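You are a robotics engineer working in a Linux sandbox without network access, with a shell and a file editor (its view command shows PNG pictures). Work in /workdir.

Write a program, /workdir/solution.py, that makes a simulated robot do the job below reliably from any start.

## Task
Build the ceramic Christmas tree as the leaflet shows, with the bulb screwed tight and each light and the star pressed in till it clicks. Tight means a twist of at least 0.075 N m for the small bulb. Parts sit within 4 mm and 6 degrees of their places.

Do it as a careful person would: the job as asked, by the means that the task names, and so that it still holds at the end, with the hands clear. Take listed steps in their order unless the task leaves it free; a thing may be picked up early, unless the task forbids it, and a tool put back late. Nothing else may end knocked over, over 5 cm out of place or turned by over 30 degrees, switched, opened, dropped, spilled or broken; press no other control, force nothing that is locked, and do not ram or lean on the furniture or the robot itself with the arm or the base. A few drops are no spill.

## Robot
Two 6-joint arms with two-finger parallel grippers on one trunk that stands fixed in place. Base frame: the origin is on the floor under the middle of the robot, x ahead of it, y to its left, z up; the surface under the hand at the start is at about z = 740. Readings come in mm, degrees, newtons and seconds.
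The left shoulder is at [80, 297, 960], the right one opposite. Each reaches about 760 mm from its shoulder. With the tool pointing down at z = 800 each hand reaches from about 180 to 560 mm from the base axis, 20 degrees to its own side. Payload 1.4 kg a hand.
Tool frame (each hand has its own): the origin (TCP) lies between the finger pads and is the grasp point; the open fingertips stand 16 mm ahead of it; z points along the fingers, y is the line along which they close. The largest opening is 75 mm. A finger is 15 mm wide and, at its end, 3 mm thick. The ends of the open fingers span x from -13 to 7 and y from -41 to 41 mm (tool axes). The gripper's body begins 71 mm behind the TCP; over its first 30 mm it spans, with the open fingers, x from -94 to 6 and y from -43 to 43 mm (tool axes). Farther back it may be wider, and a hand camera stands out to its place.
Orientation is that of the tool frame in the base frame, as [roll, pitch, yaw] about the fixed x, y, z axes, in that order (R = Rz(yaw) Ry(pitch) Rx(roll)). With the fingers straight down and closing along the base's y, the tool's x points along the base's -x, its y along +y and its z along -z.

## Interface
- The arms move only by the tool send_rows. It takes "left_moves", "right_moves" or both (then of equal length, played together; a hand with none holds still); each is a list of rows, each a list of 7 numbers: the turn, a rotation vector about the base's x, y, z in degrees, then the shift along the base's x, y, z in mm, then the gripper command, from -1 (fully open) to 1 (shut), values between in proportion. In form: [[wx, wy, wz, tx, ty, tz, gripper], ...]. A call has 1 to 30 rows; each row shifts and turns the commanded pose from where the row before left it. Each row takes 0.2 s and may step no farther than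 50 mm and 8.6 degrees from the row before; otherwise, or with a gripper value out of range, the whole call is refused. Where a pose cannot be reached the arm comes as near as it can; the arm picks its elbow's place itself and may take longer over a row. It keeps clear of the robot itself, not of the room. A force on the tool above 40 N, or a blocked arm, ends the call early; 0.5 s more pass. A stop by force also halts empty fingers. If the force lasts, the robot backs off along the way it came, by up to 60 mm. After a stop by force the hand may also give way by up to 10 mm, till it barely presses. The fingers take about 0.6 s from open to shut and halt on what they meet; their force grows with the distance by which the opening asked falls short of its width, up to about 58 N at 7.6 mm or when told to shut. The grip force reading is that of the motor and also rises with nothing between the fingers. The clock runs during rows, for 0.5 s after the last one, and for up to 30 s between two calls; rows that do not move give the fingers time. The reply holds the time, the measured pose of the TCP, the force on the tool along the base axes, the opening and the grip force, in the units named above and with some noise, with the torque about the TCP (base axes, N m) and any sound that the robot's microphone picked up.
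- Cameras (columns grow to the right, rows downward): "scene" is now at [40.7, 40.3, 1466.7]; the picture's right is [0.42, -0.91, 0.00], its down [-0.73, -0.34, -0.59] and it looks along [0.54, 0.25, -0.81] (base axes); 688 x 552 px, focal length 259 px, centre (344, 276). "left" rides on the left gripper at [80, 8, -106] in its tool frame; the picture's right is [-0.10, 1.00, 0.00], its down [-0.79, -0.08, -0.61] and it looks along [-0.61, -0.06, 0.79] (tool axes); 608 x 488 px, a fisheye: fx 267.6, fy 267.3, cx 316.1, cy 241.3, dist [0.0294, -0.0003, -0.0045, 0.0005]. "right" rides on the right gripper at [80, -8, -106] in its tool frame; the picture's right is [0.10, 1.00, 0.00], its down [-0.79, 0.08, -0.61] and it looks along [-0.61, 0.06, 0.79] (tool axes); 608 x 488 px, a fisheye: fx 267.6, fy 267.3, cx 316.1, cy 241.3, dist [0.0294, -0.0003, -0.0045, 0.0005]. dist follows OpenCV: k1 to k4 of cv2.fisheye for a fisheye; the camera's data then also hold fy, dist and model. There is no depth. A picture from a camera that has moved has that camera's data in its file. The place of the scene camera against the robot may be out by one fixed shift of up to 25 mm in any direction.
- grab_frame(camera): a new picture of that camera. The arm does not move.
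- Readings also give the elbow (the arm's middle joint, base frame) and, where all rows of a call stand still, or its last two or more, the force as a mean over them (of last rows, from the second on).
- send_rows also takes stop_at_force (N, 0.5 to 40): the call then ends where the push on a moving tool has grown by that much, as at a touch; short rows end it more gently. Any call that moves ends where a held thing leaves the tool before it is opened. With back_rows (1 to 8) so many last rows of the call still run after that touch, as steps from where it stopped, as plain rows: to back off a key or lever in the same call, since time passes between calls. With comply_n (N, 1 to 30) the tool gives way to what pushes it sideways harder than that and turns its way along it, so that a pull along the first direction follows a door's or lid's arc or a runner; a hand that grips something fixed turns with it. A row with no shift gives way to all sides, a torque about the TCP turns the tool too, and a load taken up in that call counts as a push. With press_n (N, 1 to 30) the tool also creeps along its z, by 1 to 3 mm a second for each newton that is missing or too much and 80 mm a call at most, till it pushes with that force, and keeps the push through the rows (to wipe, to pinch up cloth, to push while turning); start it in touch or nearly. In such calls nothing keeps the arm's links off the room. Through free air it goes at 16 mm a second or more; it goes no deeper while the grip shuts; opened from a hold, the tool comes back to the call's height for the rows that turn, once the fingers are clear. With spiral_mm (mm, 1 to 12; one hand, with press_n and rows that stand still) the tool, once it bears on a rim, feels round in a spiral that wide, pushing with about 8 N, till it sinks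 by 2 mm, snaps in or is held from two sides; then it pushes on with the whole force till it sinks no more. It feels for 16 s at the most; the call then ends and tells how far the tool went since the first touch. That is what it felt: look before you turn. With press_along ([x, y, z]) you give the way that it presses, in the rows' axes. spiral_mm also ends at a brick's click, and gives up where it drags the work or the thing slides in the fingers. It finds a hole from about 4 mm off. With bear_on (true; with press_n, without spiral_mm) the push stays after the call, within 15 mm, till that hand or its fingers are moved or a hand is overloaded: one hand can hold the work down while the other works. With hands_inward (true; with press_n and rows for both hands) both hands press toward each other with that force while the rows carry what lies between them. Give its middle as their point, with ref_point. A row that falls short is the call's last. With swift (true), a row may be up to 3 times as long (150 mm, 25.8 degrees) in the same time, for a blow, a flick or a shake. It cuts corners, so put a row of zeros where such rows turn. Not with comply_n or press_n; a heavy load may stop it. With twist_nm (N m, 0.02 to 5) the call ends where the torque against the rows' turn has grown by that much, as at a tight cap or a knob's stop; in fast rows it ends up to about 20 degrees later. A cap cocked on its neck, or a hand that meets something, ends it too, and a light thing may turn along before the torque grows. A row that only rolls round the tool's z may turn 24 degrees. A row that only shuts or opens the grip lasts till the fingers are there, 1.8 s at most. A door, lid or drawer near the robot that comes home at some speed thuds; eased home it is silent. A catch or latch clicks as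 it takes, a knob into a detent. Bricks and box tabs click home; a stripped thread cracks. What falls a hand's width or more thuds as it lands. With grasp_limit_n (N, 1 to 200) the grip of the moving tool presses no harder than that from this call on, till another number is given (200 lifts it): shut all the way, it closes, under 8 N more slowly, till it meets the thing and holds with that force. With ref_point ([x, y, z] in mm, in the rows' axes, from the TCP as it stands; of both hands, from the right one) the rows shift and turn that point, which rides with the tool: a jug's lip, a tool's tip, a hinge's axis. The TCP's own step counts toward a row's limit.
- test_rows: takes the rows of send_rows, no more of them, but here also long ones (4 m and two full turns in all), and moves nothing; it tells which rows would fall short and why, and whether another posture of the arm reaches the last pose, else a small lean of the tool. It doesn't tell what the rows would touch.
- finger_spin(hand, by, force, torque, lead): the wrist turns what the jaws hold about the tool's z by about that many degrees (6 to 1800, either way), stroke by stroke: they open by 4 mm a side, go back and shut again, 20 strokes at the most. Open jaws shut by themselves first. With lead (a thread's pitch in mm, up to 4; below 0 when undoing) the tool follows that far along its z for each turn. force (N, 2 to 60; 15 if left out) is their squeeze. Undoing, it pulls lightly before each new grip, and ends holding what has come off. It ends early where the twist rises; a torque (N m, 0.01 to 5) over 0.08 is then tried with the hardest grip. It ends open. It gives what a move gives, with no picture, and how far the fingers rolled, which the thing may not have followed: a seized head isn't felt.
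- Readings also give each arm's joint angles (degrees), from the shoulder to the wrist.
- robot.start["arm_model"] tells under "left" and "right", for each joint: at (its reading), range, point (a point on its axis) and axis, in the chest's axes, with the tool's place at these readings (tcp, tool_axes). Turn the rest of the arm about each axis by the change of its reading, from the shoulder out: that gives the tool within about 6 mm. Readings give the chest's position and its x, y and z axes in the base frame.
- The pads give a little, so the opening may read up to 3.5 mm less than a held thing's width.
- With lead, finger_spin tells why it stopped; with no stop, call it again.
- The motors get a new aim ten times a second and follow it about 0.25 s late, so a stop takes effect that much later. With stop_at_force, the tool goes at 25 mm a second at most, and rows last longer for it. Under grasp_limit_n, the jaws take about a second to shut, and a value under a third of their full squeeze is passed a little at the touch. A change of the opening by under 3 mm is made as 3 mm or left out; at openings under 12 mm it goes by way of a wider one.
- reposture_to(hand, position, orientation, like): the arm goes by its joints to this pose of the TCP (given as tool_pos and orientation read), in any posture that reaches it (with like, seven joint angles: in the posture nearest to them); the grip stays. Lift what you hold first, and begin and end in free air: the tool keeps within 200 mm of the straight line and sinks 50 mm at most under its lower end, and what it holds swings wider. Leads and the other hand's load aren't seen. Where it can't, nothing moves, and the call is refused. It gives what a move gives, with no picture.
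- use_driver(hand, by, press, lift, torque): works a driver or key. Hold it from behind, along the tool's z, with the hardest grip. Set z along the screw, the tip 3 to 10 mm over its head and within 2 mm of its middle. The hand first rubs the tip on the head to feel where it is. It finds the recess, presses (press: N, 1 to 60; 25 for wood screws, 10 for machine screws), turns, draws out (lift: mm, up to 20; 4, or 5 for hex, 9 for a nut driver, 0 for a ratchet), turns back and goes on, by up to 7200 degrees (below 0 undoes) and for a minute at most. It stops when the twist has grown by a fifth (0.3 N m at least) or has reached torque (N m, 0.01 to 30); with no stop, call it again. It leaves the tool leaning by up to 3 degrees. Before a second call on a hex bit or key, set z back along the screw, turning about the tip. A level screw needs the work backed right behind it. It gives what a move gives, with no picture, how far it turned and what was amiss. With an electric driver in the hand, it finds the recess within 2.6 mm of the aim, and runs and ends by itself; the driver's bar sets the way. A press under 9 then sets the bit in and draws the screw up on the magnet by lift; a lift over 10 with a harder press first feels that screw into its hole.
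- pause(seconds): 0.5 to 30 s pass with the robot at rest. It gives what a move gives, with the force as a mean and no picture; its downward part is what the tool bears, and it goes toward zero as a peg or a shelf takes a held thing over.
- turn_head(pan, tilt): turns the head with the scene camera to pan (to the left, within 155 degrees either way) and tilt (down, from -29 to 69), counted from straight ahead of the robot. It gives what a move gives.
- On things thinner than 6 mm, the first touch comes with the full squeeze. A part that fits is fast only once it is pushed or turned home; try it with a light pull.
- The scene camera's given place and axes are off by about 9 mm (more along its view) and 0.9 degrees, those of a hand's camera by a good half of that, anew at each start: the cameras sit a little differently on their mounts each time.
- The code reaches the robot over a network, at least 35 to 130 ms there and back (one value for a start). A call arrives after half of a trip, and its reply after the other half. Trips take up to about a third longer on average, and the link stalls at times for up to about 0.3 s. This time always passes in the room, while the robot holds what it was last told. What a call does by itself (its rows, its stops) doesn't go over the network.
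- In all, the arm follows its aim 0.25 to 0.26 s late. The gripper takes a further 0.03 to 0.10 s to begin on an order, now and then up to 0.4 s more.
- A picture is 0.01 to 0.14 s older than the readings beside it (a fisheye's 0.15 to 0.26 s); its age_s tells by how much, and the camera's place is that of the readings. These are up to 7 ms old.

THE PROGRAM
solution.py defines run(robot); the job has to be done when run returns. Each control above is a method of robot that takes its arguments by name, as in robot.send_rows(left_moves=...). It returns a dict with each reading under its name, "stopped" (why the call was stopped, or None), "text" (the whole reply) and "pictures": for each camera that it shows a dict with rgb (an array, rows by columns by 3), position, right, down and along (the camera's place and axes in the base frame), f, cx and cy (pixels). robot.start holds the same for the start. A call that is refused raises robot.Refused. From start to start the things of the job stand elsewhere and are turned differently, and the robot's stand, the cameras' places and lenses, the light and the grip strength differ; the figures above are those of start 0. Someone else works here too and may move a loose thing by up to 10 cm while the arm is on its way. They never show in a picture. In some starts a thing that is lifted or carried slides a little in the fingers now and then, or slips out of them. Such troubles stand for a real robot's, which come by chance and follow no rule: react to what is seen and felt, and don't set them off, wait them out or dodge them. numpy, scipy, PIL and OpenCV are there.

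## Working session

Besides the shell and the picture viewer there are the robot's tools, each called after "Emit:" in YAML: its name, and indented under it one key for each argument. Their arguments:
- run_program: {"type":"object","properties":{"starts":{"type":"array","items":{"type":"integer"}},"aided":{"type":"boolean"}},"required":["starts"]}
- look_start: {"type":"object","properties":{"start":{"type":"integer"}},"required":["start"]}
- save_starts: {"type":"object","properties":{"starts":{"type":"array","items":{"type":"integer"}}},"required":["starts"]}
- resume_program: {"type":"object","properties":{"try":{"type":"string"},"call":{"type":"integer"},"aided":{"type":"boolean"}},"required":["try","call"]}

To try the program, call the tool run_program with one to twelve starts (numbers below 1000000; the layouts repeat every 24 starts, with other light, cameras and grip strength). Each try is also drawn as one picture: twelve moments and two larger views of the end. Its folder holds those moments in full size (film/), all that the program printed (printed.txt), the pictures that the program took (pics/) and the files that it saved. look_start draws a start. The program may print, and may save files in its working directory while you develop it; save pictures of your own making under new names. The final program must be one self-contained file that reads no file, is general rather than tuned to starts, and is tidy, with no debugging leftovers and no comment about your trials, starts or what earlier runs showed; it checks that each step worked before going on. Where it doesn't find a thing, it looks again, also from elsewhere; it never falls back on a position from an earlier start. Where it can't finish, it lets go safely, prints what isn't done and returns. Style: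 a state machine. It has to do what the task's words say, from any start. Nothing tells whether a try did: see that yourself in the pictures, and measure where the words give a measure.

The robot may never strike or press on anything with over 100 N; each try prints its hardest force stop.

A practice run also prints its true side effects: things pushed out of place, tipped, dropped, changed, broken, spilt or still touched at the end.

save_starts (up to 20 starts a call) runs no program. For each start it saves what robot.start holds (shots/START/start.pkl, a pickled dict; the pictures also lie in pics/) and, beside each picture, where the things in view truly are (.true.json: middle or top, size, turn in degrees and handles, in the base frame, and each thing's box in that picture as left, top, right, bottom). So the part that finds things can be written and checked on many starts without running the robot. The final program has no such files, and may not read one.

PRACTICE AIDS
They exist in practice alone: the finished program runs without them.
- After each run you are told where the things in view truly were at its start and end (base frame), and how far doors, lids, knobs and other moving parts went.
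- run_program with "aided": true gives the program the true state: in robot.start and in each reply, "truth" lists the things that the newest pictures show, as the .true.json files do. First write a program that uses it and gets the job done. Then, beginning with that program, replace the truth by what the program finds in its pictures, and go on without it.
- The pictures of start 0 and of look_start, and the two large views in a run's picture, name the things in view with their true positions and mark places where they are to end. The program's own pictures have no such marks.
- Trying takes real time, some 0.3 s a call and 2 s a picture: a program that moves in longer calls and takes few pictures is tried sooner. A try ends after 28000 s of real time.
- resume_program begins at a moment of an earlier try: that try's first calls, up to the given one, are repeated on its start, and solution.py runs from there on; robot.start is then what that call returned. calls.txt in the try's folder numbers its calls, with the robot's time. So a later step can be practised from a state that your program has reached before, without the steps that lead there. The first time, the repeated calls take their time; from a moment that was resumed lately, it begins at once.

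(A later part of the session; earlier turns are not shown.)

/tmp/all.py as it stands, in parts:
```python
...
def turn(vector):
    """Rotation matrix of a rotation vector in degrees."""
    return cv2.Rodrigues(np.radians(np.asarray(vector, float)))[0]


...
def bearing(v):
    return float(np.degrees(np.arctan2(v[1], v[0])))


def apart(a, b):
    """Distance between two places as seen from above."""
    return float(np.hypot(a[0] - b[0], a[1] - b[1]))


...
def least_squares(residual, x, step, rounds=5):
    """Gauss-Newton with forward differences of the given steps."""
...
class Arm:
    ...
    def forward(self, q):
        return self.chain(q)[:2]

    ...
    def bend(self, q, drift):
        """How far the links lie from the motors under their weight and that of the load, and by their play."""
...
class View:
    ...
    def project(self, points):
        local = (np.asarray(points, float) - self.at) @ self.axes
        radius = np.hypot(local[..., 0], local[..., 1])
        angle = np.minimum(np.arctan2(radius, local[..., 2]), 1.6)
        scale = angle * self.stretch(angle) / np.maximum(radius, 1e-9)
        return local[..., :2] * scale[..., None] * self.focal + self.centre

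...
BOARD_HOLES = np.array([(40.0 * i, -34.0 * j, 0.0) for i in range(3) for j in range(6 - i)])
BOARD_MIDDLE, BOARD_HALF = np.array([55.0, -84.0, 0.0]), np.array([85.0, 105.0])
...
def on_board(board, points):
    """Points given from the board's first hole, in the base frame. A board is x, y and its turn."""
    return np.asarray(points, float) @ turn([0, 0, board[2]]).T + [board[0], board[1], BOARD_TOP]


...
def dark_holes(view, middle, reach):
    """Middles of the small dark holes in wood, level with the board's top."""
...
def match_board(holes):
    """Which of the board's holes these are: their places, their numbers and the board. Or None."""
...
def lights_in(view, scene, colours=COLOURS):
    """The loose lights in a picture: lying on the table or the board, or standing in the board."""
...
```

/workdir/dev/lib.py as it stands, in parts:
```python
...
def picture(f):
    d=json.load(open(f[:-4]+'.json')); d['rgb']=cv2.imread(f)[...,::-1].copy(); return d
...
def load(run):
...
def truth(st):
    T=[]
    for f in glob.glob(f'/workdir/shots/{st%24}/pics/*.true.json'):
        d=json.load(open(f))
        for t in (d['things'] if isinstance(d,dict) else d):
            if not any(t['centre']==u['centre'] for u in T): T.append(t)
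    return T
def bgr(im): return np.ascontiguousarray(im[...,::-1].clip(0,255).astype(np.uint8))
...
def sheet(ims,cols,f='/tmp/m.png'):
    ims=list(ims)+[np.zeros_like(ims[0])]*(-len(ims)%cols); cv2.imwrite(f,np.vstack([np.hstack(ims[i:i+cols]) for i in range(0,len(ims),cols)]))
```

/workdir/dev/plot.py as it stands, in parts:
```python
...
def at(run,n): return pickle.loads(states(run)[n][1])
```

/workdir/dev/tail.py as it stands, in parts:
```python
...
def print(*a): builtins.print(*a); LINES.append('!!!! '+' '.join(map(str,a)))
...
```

View /tmp/m.png

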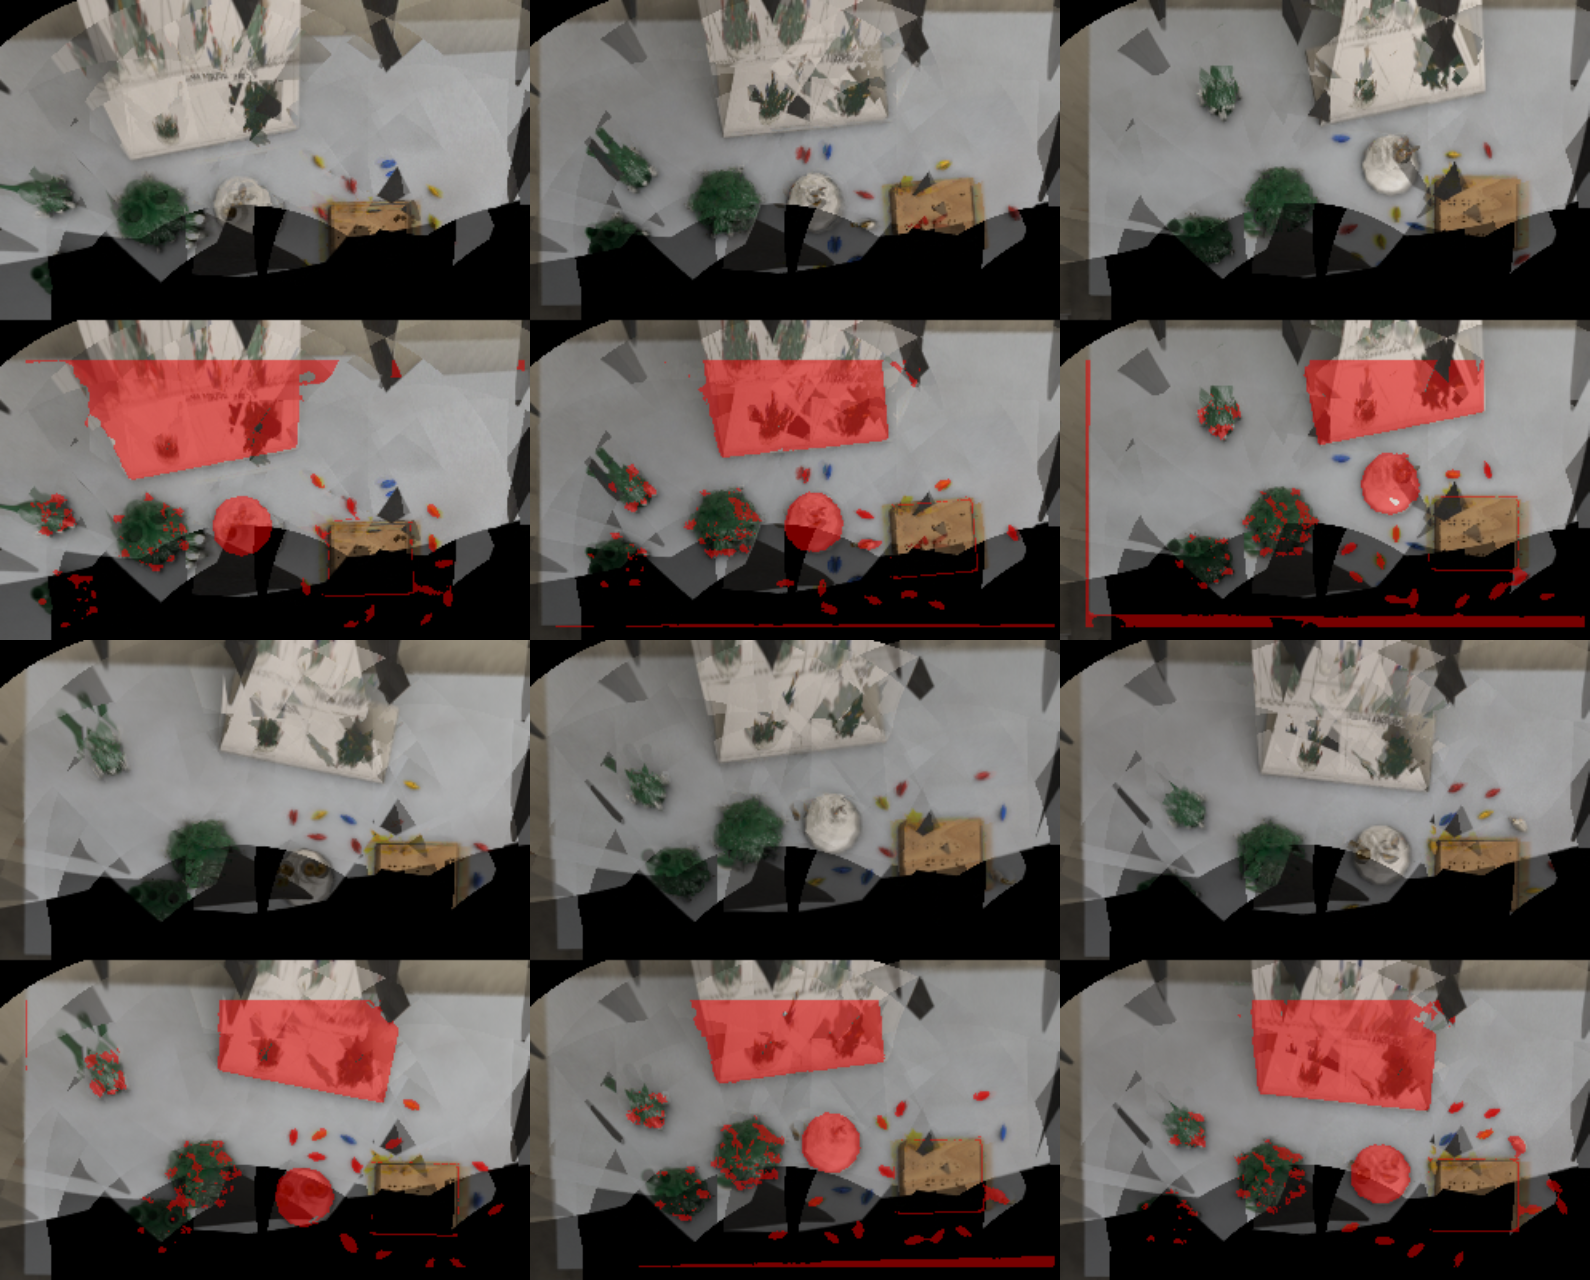

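```bash
cd /workdir/dev; cat > t.py <<'E'
from plot import *
for s in (124,123,128):
    b,V,S=load(f'040_start{s}'); T=truth(s)
    for i,e in enumerate(V.entries):
        if e['state'] in('calibrate','survey') and e['arm']=='right' and i>=20:
            v=V[i]; p=picture(v.f); L=lights_in(v,b.scene); E=np.array([(l.middle-min([t['centre'] for t in T if l.kind in t['name']],key=lambda c:apart(c,l.middle)))[:2] for l in L if l.kind!='blue'])
            a=b.right; pos=np.array(p['position']); at=a.forward(v.bent-a.bend(v.bent,0))
            print(s,v.n,v.bent,'age',p.get('age_s'),'err',np.median(E,0) if len(E) else None,'pic-read',pos-at[0]-at[1]@a.lens_at)
    print(b.right.calibration)
E
python3 t.py; python3 -c "
import json;print(json.load(open('/workdir/runs/040_start124/pics/'+sorted(__import__('os').listdir('/workdir/runs/040_start124/pics'))[50])))"
```

```text
124 50 [ 10.08  -0.58 109.56  64.3   90.77   1.38] age 0.207 err [-1.68  7.45] pic-read [-0.5   0.12  0.02]
124 52 [45.43 25.6  77.51 69.39 90.36  0.52] age 0.18 err [-5.11 11.53] pic-read [-0.33 -0.31 -0.23]
124 54 [27.7  60.55 23.18 74.35 90.84  1.03] age 0.207 err [-23.65 -12.8 ] pic-read [-0.07 -0.92 -0.21]
124 56 [ 5.03 33.45 72.48 52.7  91.03  1.01] age 0.188 err [ 3.22 14.98] pic-read [ 0.25 -0.55  0.33]
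124 80 [ 25.78  -4.65 113.59  64.28  90.32   2.33] age 0.184 err [-1.11  7.27] pic-read [-0.12  0.39 -0.08]
124 82 [55.01 32.95 66.01 73.76 90.42  1.69] age 0.197 err [-5.65 10.65] pic-read [-0.22 -0.49 -0.03]
124 84 [34.62 63.93 16.8  76.09 90.83  1.77] age 0.178 err [-15.83  -1.18] pic-read [ 0.11 -1.14 -0.64]
124 86 [12.5  25.92 83.38 49.03 91.17  1.88] age 0.188 err [-3.57 13.76] pic-read [-0.11  0.08 -0.42]
[ 1.48 -0.6   0.6  -2.6  -0.75 -0.79 -8.55 -0.65  5.74 -0.55 -0.75  0.22 -5.   -0.91 -0.01 -0.11 -0.5 ]
123 51 [ 11.87  -2.53 110.95  59.06  91.12   0.5 ] age 0.214 err [-10.04  -4.93] pic-read [-0.46  0.8   0.11]
123 53 [48.57 24.13 79.12 63.77 91.14  0.52] age 0.217 err [-8.16 -6.25] pic-read [-0.83  0.88  0.19]
123 55 [30.61 54.83 34.44 62.13 91.57  0.03] age 0.188 err [-4.38 -7.71] pic-read [-0.21 -0.53  0.1 ]
123 57 [ 7.19 31.58 74.75 46.47 91.52 -0.42] age 0.191 err [-5.39 -6.65] pic-read [-0.1  -0.41 -0.26]
[-1.3  -0.68  1.24  2.41 -1.67  0.83 -8.04  2.16  3.4   0.25 -0.25 -0.3   3.73 -0.19 -1.32 -0.29 -0.47]
128 52 [ 12.05  -0.81 111.27  62.51  88.79   0.49] age 0.236 err [ 5.97 -3.72] pic-read [-0.15  0.67  0.33]
128 54 [47.69 26.03 78.14 68.2  88.22  0.09] age 0.231 err [ 7.17 -4.43] pic-read [-0.77 -0.13  0.3 ]
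128 56 [29.64 58.19 29.64 70.57 88.71 -0.2 ] age 0.236 err [ 8.86 -4.35] pic-read [-0.6  -0.74  0.19]
128 58 [ 7.   33.06 74.2  50.82 89.2  -0.07] age 0.235 err [ 7.81 -4.37] pic-read [-0.08 -0.24  0.43]
[ 0.05 -0.19  0.81 -2.41  1.4   1.74 -7.54 -3.44 -1.92 -0.5   0.09  0.91 -0.69 -0.31  0.76 -0.28 -0.9 ]
{'position': [438.0, -109.8, 1008.6], 'right': [-0.5195, 0.8534, -0.0439], 'down': [0.4031, 0.2901, 0.8679], 'along': [0.7534, 0.4332, -0.4947], 'f': 267.6, 'cx': 316.1, 'cy': 241.3, 'fy': 267.3, 'dist': [0.0294, -0.0003, -0.0045, 0.0005], 'model': 'fisheye', 'age_s': 0.207}
```

```bash
cd /workdir/dev; cat > t.py <<'E'
from plot import *
b,V,S=load('040_start124'); sc=b.scene; sc0=pickle.loads(S[69][1]).scene
for i,e in enumerate(V.entries[:42]):
    if e['arm']=='right':
        v=V[i]; m=match_board(dark_holes(v,on_board(sc0.board,BOARD_MIDDLE),200))
        if m is None: print(v.n,v.bent,None); continue
        px=v.project(m[0]); P=on_board(sc0.board,BOARD_HOLES[m[1]]); at,ax=v.at.copy(),v.axes.copy()
        def res(x):
            v.at=at+x[:3]; v.axes=turn(x[3:])@ax; return np.r_[(v.project(P)-px).ravel(),x[:3]/30]
        r0=np.abs(res(np.zeros(6))).mean(); x,r=least_squares(res,np.zeros(6),np.full(6,.01))
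        print(v.n,v.bent.round(),len(P),'%.1f'%r0,x[:3].round(1),(x[3:]@turn([0,0,bearing(ax[:,2])])).round(1),'%.2f'%np.abs(r).mean())
sheet([bgr(V.at(n).rgb)[::-1,::-1] for n in (54,84,56)],3)
E
python3 t.py
```

```text
28 [38. 24. 77. 59. 90.  1.] 14 0.4 [ 0.9 -0.4 -0.1] [ 0.2 -0.  -0.2] 0.04
30 [ 18.  27.  96.  52.  46. -78.] 15 0.5 [1.3 0.6 0.4] [ 0.  -0.   0.2] 0.05
33 [28. 37. 75. 64. 80. 66.] 15 0.6 [1.3 0.4 0.6] [-0.   0.2 -0.1] 0.04
35 [ 33.  50.  52.  79.  65. -54.] 15 0.7 [ 0.3 -0.9  0. ] [-0.1  0.1 -0.1] 0.05
37 [ 37.  -6. 141.   5.  75. -37.] 15 0.5 [1.4 0.  0.9] [ 0.2  0.1 -0.1] 0.05
39 [ 56.  55.  40.  85. 102. -25.] 15 0.5 [0.4 0.1 0.1] [-0.1 -0.1 -0.1] 0.05
41 [ 58.  -1. 131.  15. 113.  25.] 15 0.3 [0.9 0.6 0.4] [ 0.   0.1 -0.1] 0.07
43 [ 58.  24.  94.  47. 102. -47.] 15 0.9 [-0.9  1.5  0.3] [-0.1  0.1  0.2] 0.06
45 [ 69.  41.  71.  71. 132.  69.] 15 0.8 [ 1.2  1.9 -0.3] [ 0.1 -0.1 -0.3] 0.06
47 [ 70.  12. 117.  37. 134.  94.] 15 0.1 [ 0.4  1.9 -0.7] [-0.3 -0.2 -0.2] 0.07
50 [ 10.  -1. 110.  64.  91.   1.] 15 0.4 [0.9 0.4 0.1] [ 0.1  0.1 -0.2] 0.05
52 [45. 26. 78. 69. 90.  1.] 15 0.1 [ 0.5 -0.6 -0.4] [ 0.1 -0.1  0. ] 0.06
54 [27.7  60.55 23.18 74.35 90.84  1.03] None
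56 [ 5.03 33.45 72.48 52.7  91.03  1.01] None
80 [ 25.78  -4.65 113.59  64.28  90.32   2.33] None
82 [55. 33. 66. 74. 90.  2.] 15 0.1 [-0.1  0.8  0.5] [ 0.   0.1 -0.1] 0.05
84 [34.62 63.93 16.8  76.09 90.83  1.77] None
86 [12.5  25.92 83.38 49.03 91.17  1.88] None
```

View /tmp/m.png

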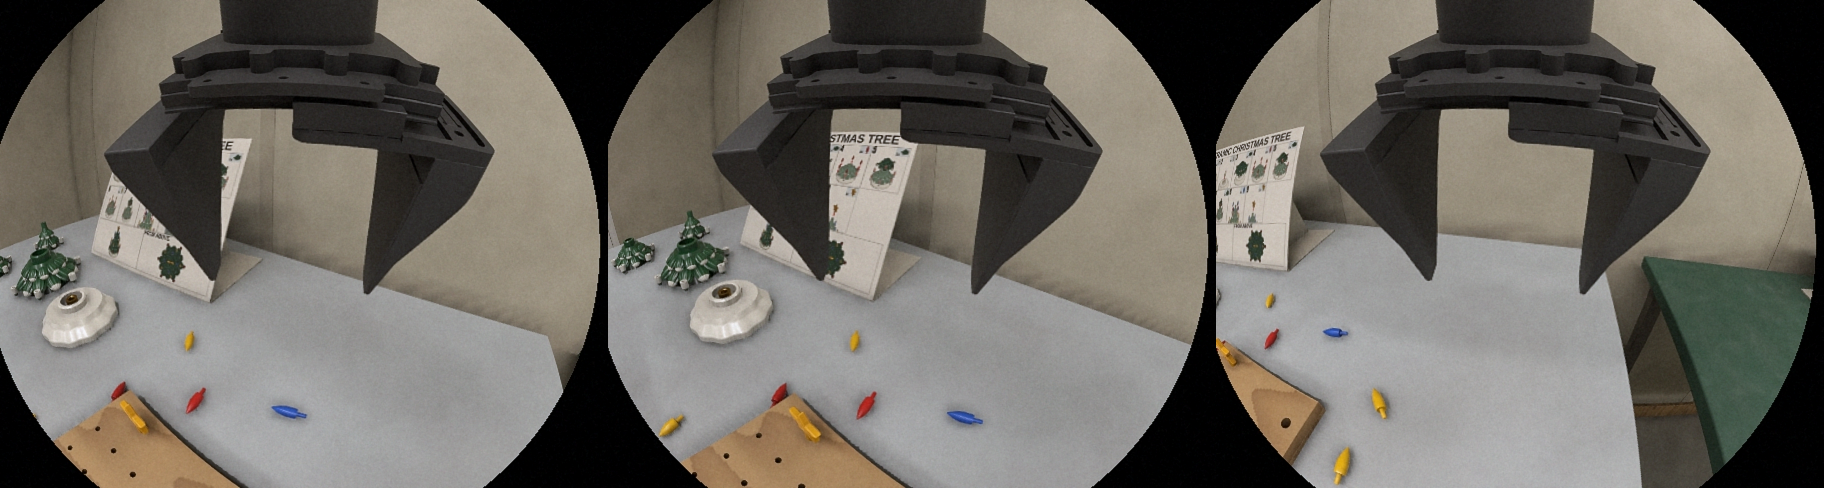

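```bash
cd /workdir; ls; ls dev dev/src dev/ex; wc -l dev/src/*.py
```

```text
__pycache__
dev
pics
runs
shots
solution.py
start0
dev:
aims.py
build.sh
cal015.pkl
cal6.py
calib1.py
calib2.py
calib3.py
calib4.py
calib5.py
cam.py
d.sh
drawlib.py
ex
exlib.py
kin.py
lib.py
mont.py
plot.py
resume.py
src
sub.py
t.py
t1.py
t_ba.py
t_ba0.py
t_cal.py
t_clear.py
t_find.py
t_p.py
t_p2.py
tail.py
truecam.py
vis.py
x.sh
xhead.py
xlib.py

dev/ex:
d1.py
e1.py
e10.py
e11.py
e12.py
e13.py
e14.py
e15.py
e16.py
e17.py
e2.py
e3.py
e4.py
e5.py
e6.py
e7.py
e8.py
e9.py
fix038.py
skip.py
stop1.py

dev/src:
10_geometry.py
20_arm.py
25_view.py
27_outline.py
28_things.py
30_rig.py
40_calibrate.py
50_find.py
55_plan.py
58_hands.py
60_builder.py
    76 dev/src/10_geometry.py
   182 dev/src/20_arm.py
    94 dev/src/25_view.py
   105 dev/src/27_outline.py
   206 dev/src/28_things.py
   242 dev/src/30_rig.py
   164 dev/src/40_calibrate.py
   295 dev/src/50_find.py
   172 dev/src/55_plan.py
   187 dev/src/58_hands.py
   324 dev/src/60_builder.py
  2047 total
```

```bash
cd /workdir/dev/src; cat 10_geometry.py 20_arm.py
```

```text
import collections
import copy
import heapq
import itertools

import cv2
import numpy as np
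from scipy.spatial.distance import cdist
from scipy.spatial.transform import Rotation

# ---------------------------------------------------------------- geometry

UP = np.array([0.0, 0.0, 1.0])
TABLE = 740.0


def turn(vector):
    """Rotation matrix of a rotation vector in degrees."""
    return cv2.Rodrigues(np.radians(np.asarray(vector, float)))[0]


def turn_of(matrix):
    """Rotation vector, in degrees, of a rotation matrix."""
    return Rotation.from_matrix(matrix).as_rotvec(degrees=True)


def unit(v):
    v = np.asarray(v, float)
    return v / np.linalg.norm(v, axis=-1, keepdims=True)


def cross(a, b):
    return np.array([a[1] * b[2] - a[2] * b[1], a[2] * b[0] - a[0] * b[2], a[0] * b[1] - a[1] * b[0]])


def heading(degrees):
    return np.array([np.cos(np.radians(degrees)), np.sin(np.radians(degrees)), 0.0])


def bearing(v):
    return float(np.degrees(np.arctan2(v[1], v[0])))


def apart(a, b):
    """Distance between two places as seen from above."""
    return float(np.hypot(a[0] - b[0], a[1] - b[1]))


def wrap(angle, period=360.0):
    return (angle + period / 2) % period - period / 2


def either_way(*sizes):
    return [0] + [sign * size for size in sizes for sign in (1, -1)]


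def frame_along(axis):
    """Some rotation whose z is the given axis."""
    axis = unit(axis)
    x = unit(cross(np.eye(3)[np.argmin(np.abs(axis))], axis))
    return np.array([x, cross(axis, x), axis]).T


def attitude(yaw, pitch=0.0, roll=0.0):
    """Tool rotation: fingers down, leaned toward the heading yaw by pitch, the camera trailing."""
    return turn([0, 0, yaw]) @ turn([0, -pitch, 0]) @ turn([roll, 0, 0]) @ np.diag([-1.0, 1.0, -1.0])


def least_squares(residual, x, step, rounds=5):
    """Gauss-Newton with forward differences of the given steps."""
    x = np.array(x, float)
    for _ in range(rounds):
        r = residual(x)
        jac = np.array([residual(x + e) - r for e in np.diag(step)]).T
        x = x - step * np.linalg.lstsq(jac, r, rcond=None)[0]
    return x, residual(x)


# ---------------------------------------------------------------- arms

JOINTS = [0, 1, 3, 4, 5, 6]
DEAD_BAND = np.array([0.05, 0.2, 0.15, 0.45, 0.45, 0.45])  # degrees by which friction holds each joint back
PLAY = np.array([0.07, 0.0, 0.0, 0.03, 0.09, 0.08])  # degrees of backlash behind each motor
STIFFNESS = np.array([6.5, 6.5, 6.5, 0.21, 0.18, 0.18])  # N m a degree between aim and motor
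SAG = np.array([0.0, 0.045, 0.0, 0.42, 1.1, 0.0])  # degrees a N m between motor and link, under the arm's weight
YIELD = np.array([0.02, 0.02, 0.02, 0.85, 1.5, 0.0])  # the same under a load on the tool
# Calibration: joint offsets, camera shift and turn on its mount, shift and lean of the arm's foot.
SPREAD = np.array([2.5, 2.5, 2.5, 2.5, 2.5, 2.5, 6, 6, 6, 1.5, 1.5, 1.5, 10, 10, 5, 1, 1])
PAD = np.array([0.0, 0.0, 10.0])


def balls(*chains):
    """Balls as rows of x, y, z and radius, from chains given by their first ball, last ball and count."""
    return np.concatenate([np.linspace(first, last, count) for first, last, count in chains])


FINGER = balls(((5, 1.5, 15, 1.5), (-5, 1.5, 15, 1.5), 3),
               ((5, 1, 7, 1), (5, 1, -70, 1), 9), ((5, 4, 7, 1), (5, 21, -65, 1), 9),
               ((-11, 1, 8, 1), (-92, 1, -68, 1), 13), ((-11, 3.5, 8, 1), (-92, 12, -68, 1), 13),
               ((-8, 6, -15, 5), (-30, 10, -60, 10), 4), ((-45, 7, -50, 7), (-65, 7, -65, 7), 2))
HAND = balls(((-10, -38, -85, 14), (-10, 38, -85, 14), 5), ((-78, -38, -85, 14), (-78, 38, -85, 14), 5),
             ((-44, 0, -105, 42), (-44, 0, -240, 48), 5), ((-10, 0, -115, 6), (65, 0, -113, 10), 7))


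class Arm:
    """Kinematics of one arm, both as its motors read it and as it truly stands."""

    def __init__(self, name, start):
        self.name, self.side = name, 1 if name == "left" else -1
        model, chest = start["arm_model"][name], np.array(start["chest position"], float)
        self.home = np.array(model["at"], float)[JOINTS]
        self.limits = np.array(model["range"], float)[JOINTS]
        self.points = np.array(model["point"], float)[JOINTS] + chest
        self.axes = unit(np.array(model["axis"], float)[JOINTS])
        self.tcp = np.array(model["tcp"], float) + chest
        self.tool = Rotation.from_matrix(np.array(model["tool_axes"]).T).as_matrix()
        self.foot = self.points[0]
        self.calibration, self.gains = np.zeros(17), None
        self.q, self.drift, self.grip = self.home.copy(), np.zeros(6), -1.0
        self.lag, self.push = {1: DEAD_BAND.copy(), -1: -DEAD_BAND}, None
        self.read(start)
        self.aim = self.q.copy()
        self.let_go()
        position, rotation = self.forward(self.q)
        picture = start["pictures"][name]
        self.lens_at = rotation.T @ (np.array(picture["position"]) - position)
        self.lens_axes = rotation.T @ picture_axes(picture)

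    def chain(self, q):
        rotation, shift, points, axes = np.eye(3), np.zeros(3), [], []
        for point, axis, angle in zip(self.points, self.axes, q - self.home):
            points.append(rotation @ point + shift)
            axes.append(rotation @ axis)
            step = turn(axis * angle)
            shift = shift + rotation @ (point - step @ point)
            rotation = rotation @ step
        return rotation @ self.tcp + shift, rotation @ self.tool, np.array(points), np.array(axes)

    def forward(self, q):
        return self.chain(q)[:2]

    def inverse(self, position, rotation, q):
        """Joint angles near q for a pose as read, and what is left of the error."""
        q, weight, left = np.array(q, float), np.array([1, 1, 1, 4, 4, 4.0]), []
        for _ in range(30):
            at, facing, points, axes = self.chain(q)
            miss = cv2.Rodrigues(rotation @ facing.T)[0][:, 0]
            error = np.r_[position - at, np.degrees(miss)] * weight
            left.append(np.linalg.norm(error))
            if left[-1] < 0.01 or (len(left) > 8 and left[-1] > 0.9 * left[-4]):
                break
            jac = np.vstack([np.radians(np.cross(axes, at - points).T), axes.T]) * weight[:, None]
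            step = np.linalg.solve(jac.T @ jac + 0.01 * np.eye(6), jac.T @ error)
            q = np.clip(q + step * min(1, 25 / np.abs(step).max()), *self.limits.T)
        return q, left[-1]

    def read(self, reply):
        """Take new readings, and from their change the side on which each joint's play lies."""
        self.force = np.array(reply[self.name + "_ft_force"], float)
        self.gap = float(reply[self.name + "_finger_gap"])
        rotation = Rotation.from_euler("xyz", reply[self.name + "_orientation"], degrees=True).as_matrix()
        rough = np.array(reply[self.name + "_joint angles"], float)[JOINTS]
        q = self.inverse(np.array(reply[self.name + "_tool_pos"], float), rotation, rough)[0]
        self.drift = np.clip(self.drift + np.where(np.abs(q - self.q) > 0.08, q - self.q, 0) / 0.12, -1, 1)
        self.q = q

    def torques(self, q, force, point=PAD):
        """What each joint has to give for a point of the tool to exert a force."""
        at, facing, points, axes = self.chain(q)
        return np.cross(axes, at + facing @ point - points) @ force / 1000

    def effort(self):
        """What each joint gives toward a push."""
        return (self.aim - self.q) * STIFFNESS * bool(self.push)

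    def bend(self, q, drift):
        """How far the links lie from the motors under their weight and that of the load, and by their play."""
        at, facing, points, axes = self.chain(q)
        centres = np.vstack([(points[1:5] + points[2:6]) / 2, at + facing @ [-38, 0, -105], at + facing @ PAD])
        weights = np.array([11.8, 8.8, 4.4, 3.9, 6.9, self.weight]) / 1000
        torque = np.zeros(6)
        for i in (1, 3, 4):
            torque[i] = axes[i] @ cross(UP, weights[i - 1:] @ (centres[i - 1:] - points[i]))
        return SAG * torque - PLAY * drift

    def true_pose(self, bent, calibration):
        position, rotation = self.forward(bent + calibration[:6])
        lean = turn([calibration[15], calibration[16], 0])
        return self.foot + lean @ (position - self.foot) + calibration[12:15], lean @ rotation

    def pose(self, q=None):
        """True pose of the tool, now or at the given motor angles."""
        drift = self.drift if q is None else 0.0
        q = self.q if q is None else q
        return self.true_pose(q + self.bend(q, drift), self.calibration)

    def where(self, point):
        """True place of a point of the tool."""
        position, rotation = self.pose()
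        return position + rotation @ point

    def mount(self, calibration=None):
        """True place and axes of the camera in the tool frame."""
        c = self.calibration if calibration is None else calibration
        return self.lens_at + c[6:9], turn(c[9:12]) @ self.lens_axes

    def solve(self, position, rotation, seed=None, spare=1.0):
        """Motor angles for a true pose, or None where it lies out of reach."""
        c = self.calibration
        lean = turn([c[15], c[16], 0]).T
        position = self.foot + lean @ (np.asarray(position, float) - c[12:15] - self.foot)
        bent, error = self.inverse(position, lean @ rotation, self.home if seed is None else seed)
        q = bent - c[:6]
        if error > 0.3 or np.any(q < self.limits[:, 0] + spare) or np.any(q > self.limits[:, 1] - spare):
            return None
        return q - self.bend(q, 0.0)

    def hand(self, position, rotation, gap):
        """Balls that cover the hand at a pose."""
        finger = FINGER + [0, gap / 2, 0, 0]
        return placed(np.vstack([finger, finger * [1, -1, 1, 1], HAND, [*self.lens_at, 14]]), position, rotation)

    def body(self, q, gap=None):
        """Balls that cover the forearm, the hand and its load."""
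        points = self.chain(q)[2] + self.calibration[12:15]
        forearm = balls(((*points[2], 50), (*points[3], 45), 6))
        pose = self.pose(q)
        return np.vstack([self.hand(*pose, self.gap if gap is None else gap), forearm, placed(self.bulk, *pose)])

    def berth(self):
        """Balls that the other arm keeps out of: the robot wants more room round wrist and forearm."""
        body = self.body(self.q)
        body[body[:, 3] > 44, 3] += 35
        return body

    def take_up(self, thing, hold):
        """Note that the hand holds a thing, and how that lies in it: the fingers have drawn it to their middle."""
        position, rotation = self.pose()
        self.held, self.hold, self.held_axes = thing, hold, rotation.T @ thing.axes
        self.held_at = rotation.T @ (thing.foot - position) - [0, rotation[:, 1] @ (thing.middle - position), 0]
        self.bulk, self.taken_from = placed(thing.bulk(), self.held_at, self.held_axes), thing.foot.copy()

    def holding_upright(self, foot, yaw):
        """Pose of the tool, at a heading, with which what it holds stands upright on a place."""
        down = -self.held_axes[:, 2]
        rotation = attitude(yaw, np.degrees(np.arctan2(down[0], down[2])))
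        return foot - rotation @ self.held_at, rotation

    def let_go(self):
        self.held, self.weight, self.bulk = None, 0.0, np.zeros((0, 4))


def placed(rows, position, rotation):
    return np.c_[rows[:, :3] @ rotation.T + position, rows[:, 3]]


def picture_axes(picture):
    return Rotation.from_matrix(np.array([picture["right"], picture["down"], picture["along"]]).T).as_matrix()
```

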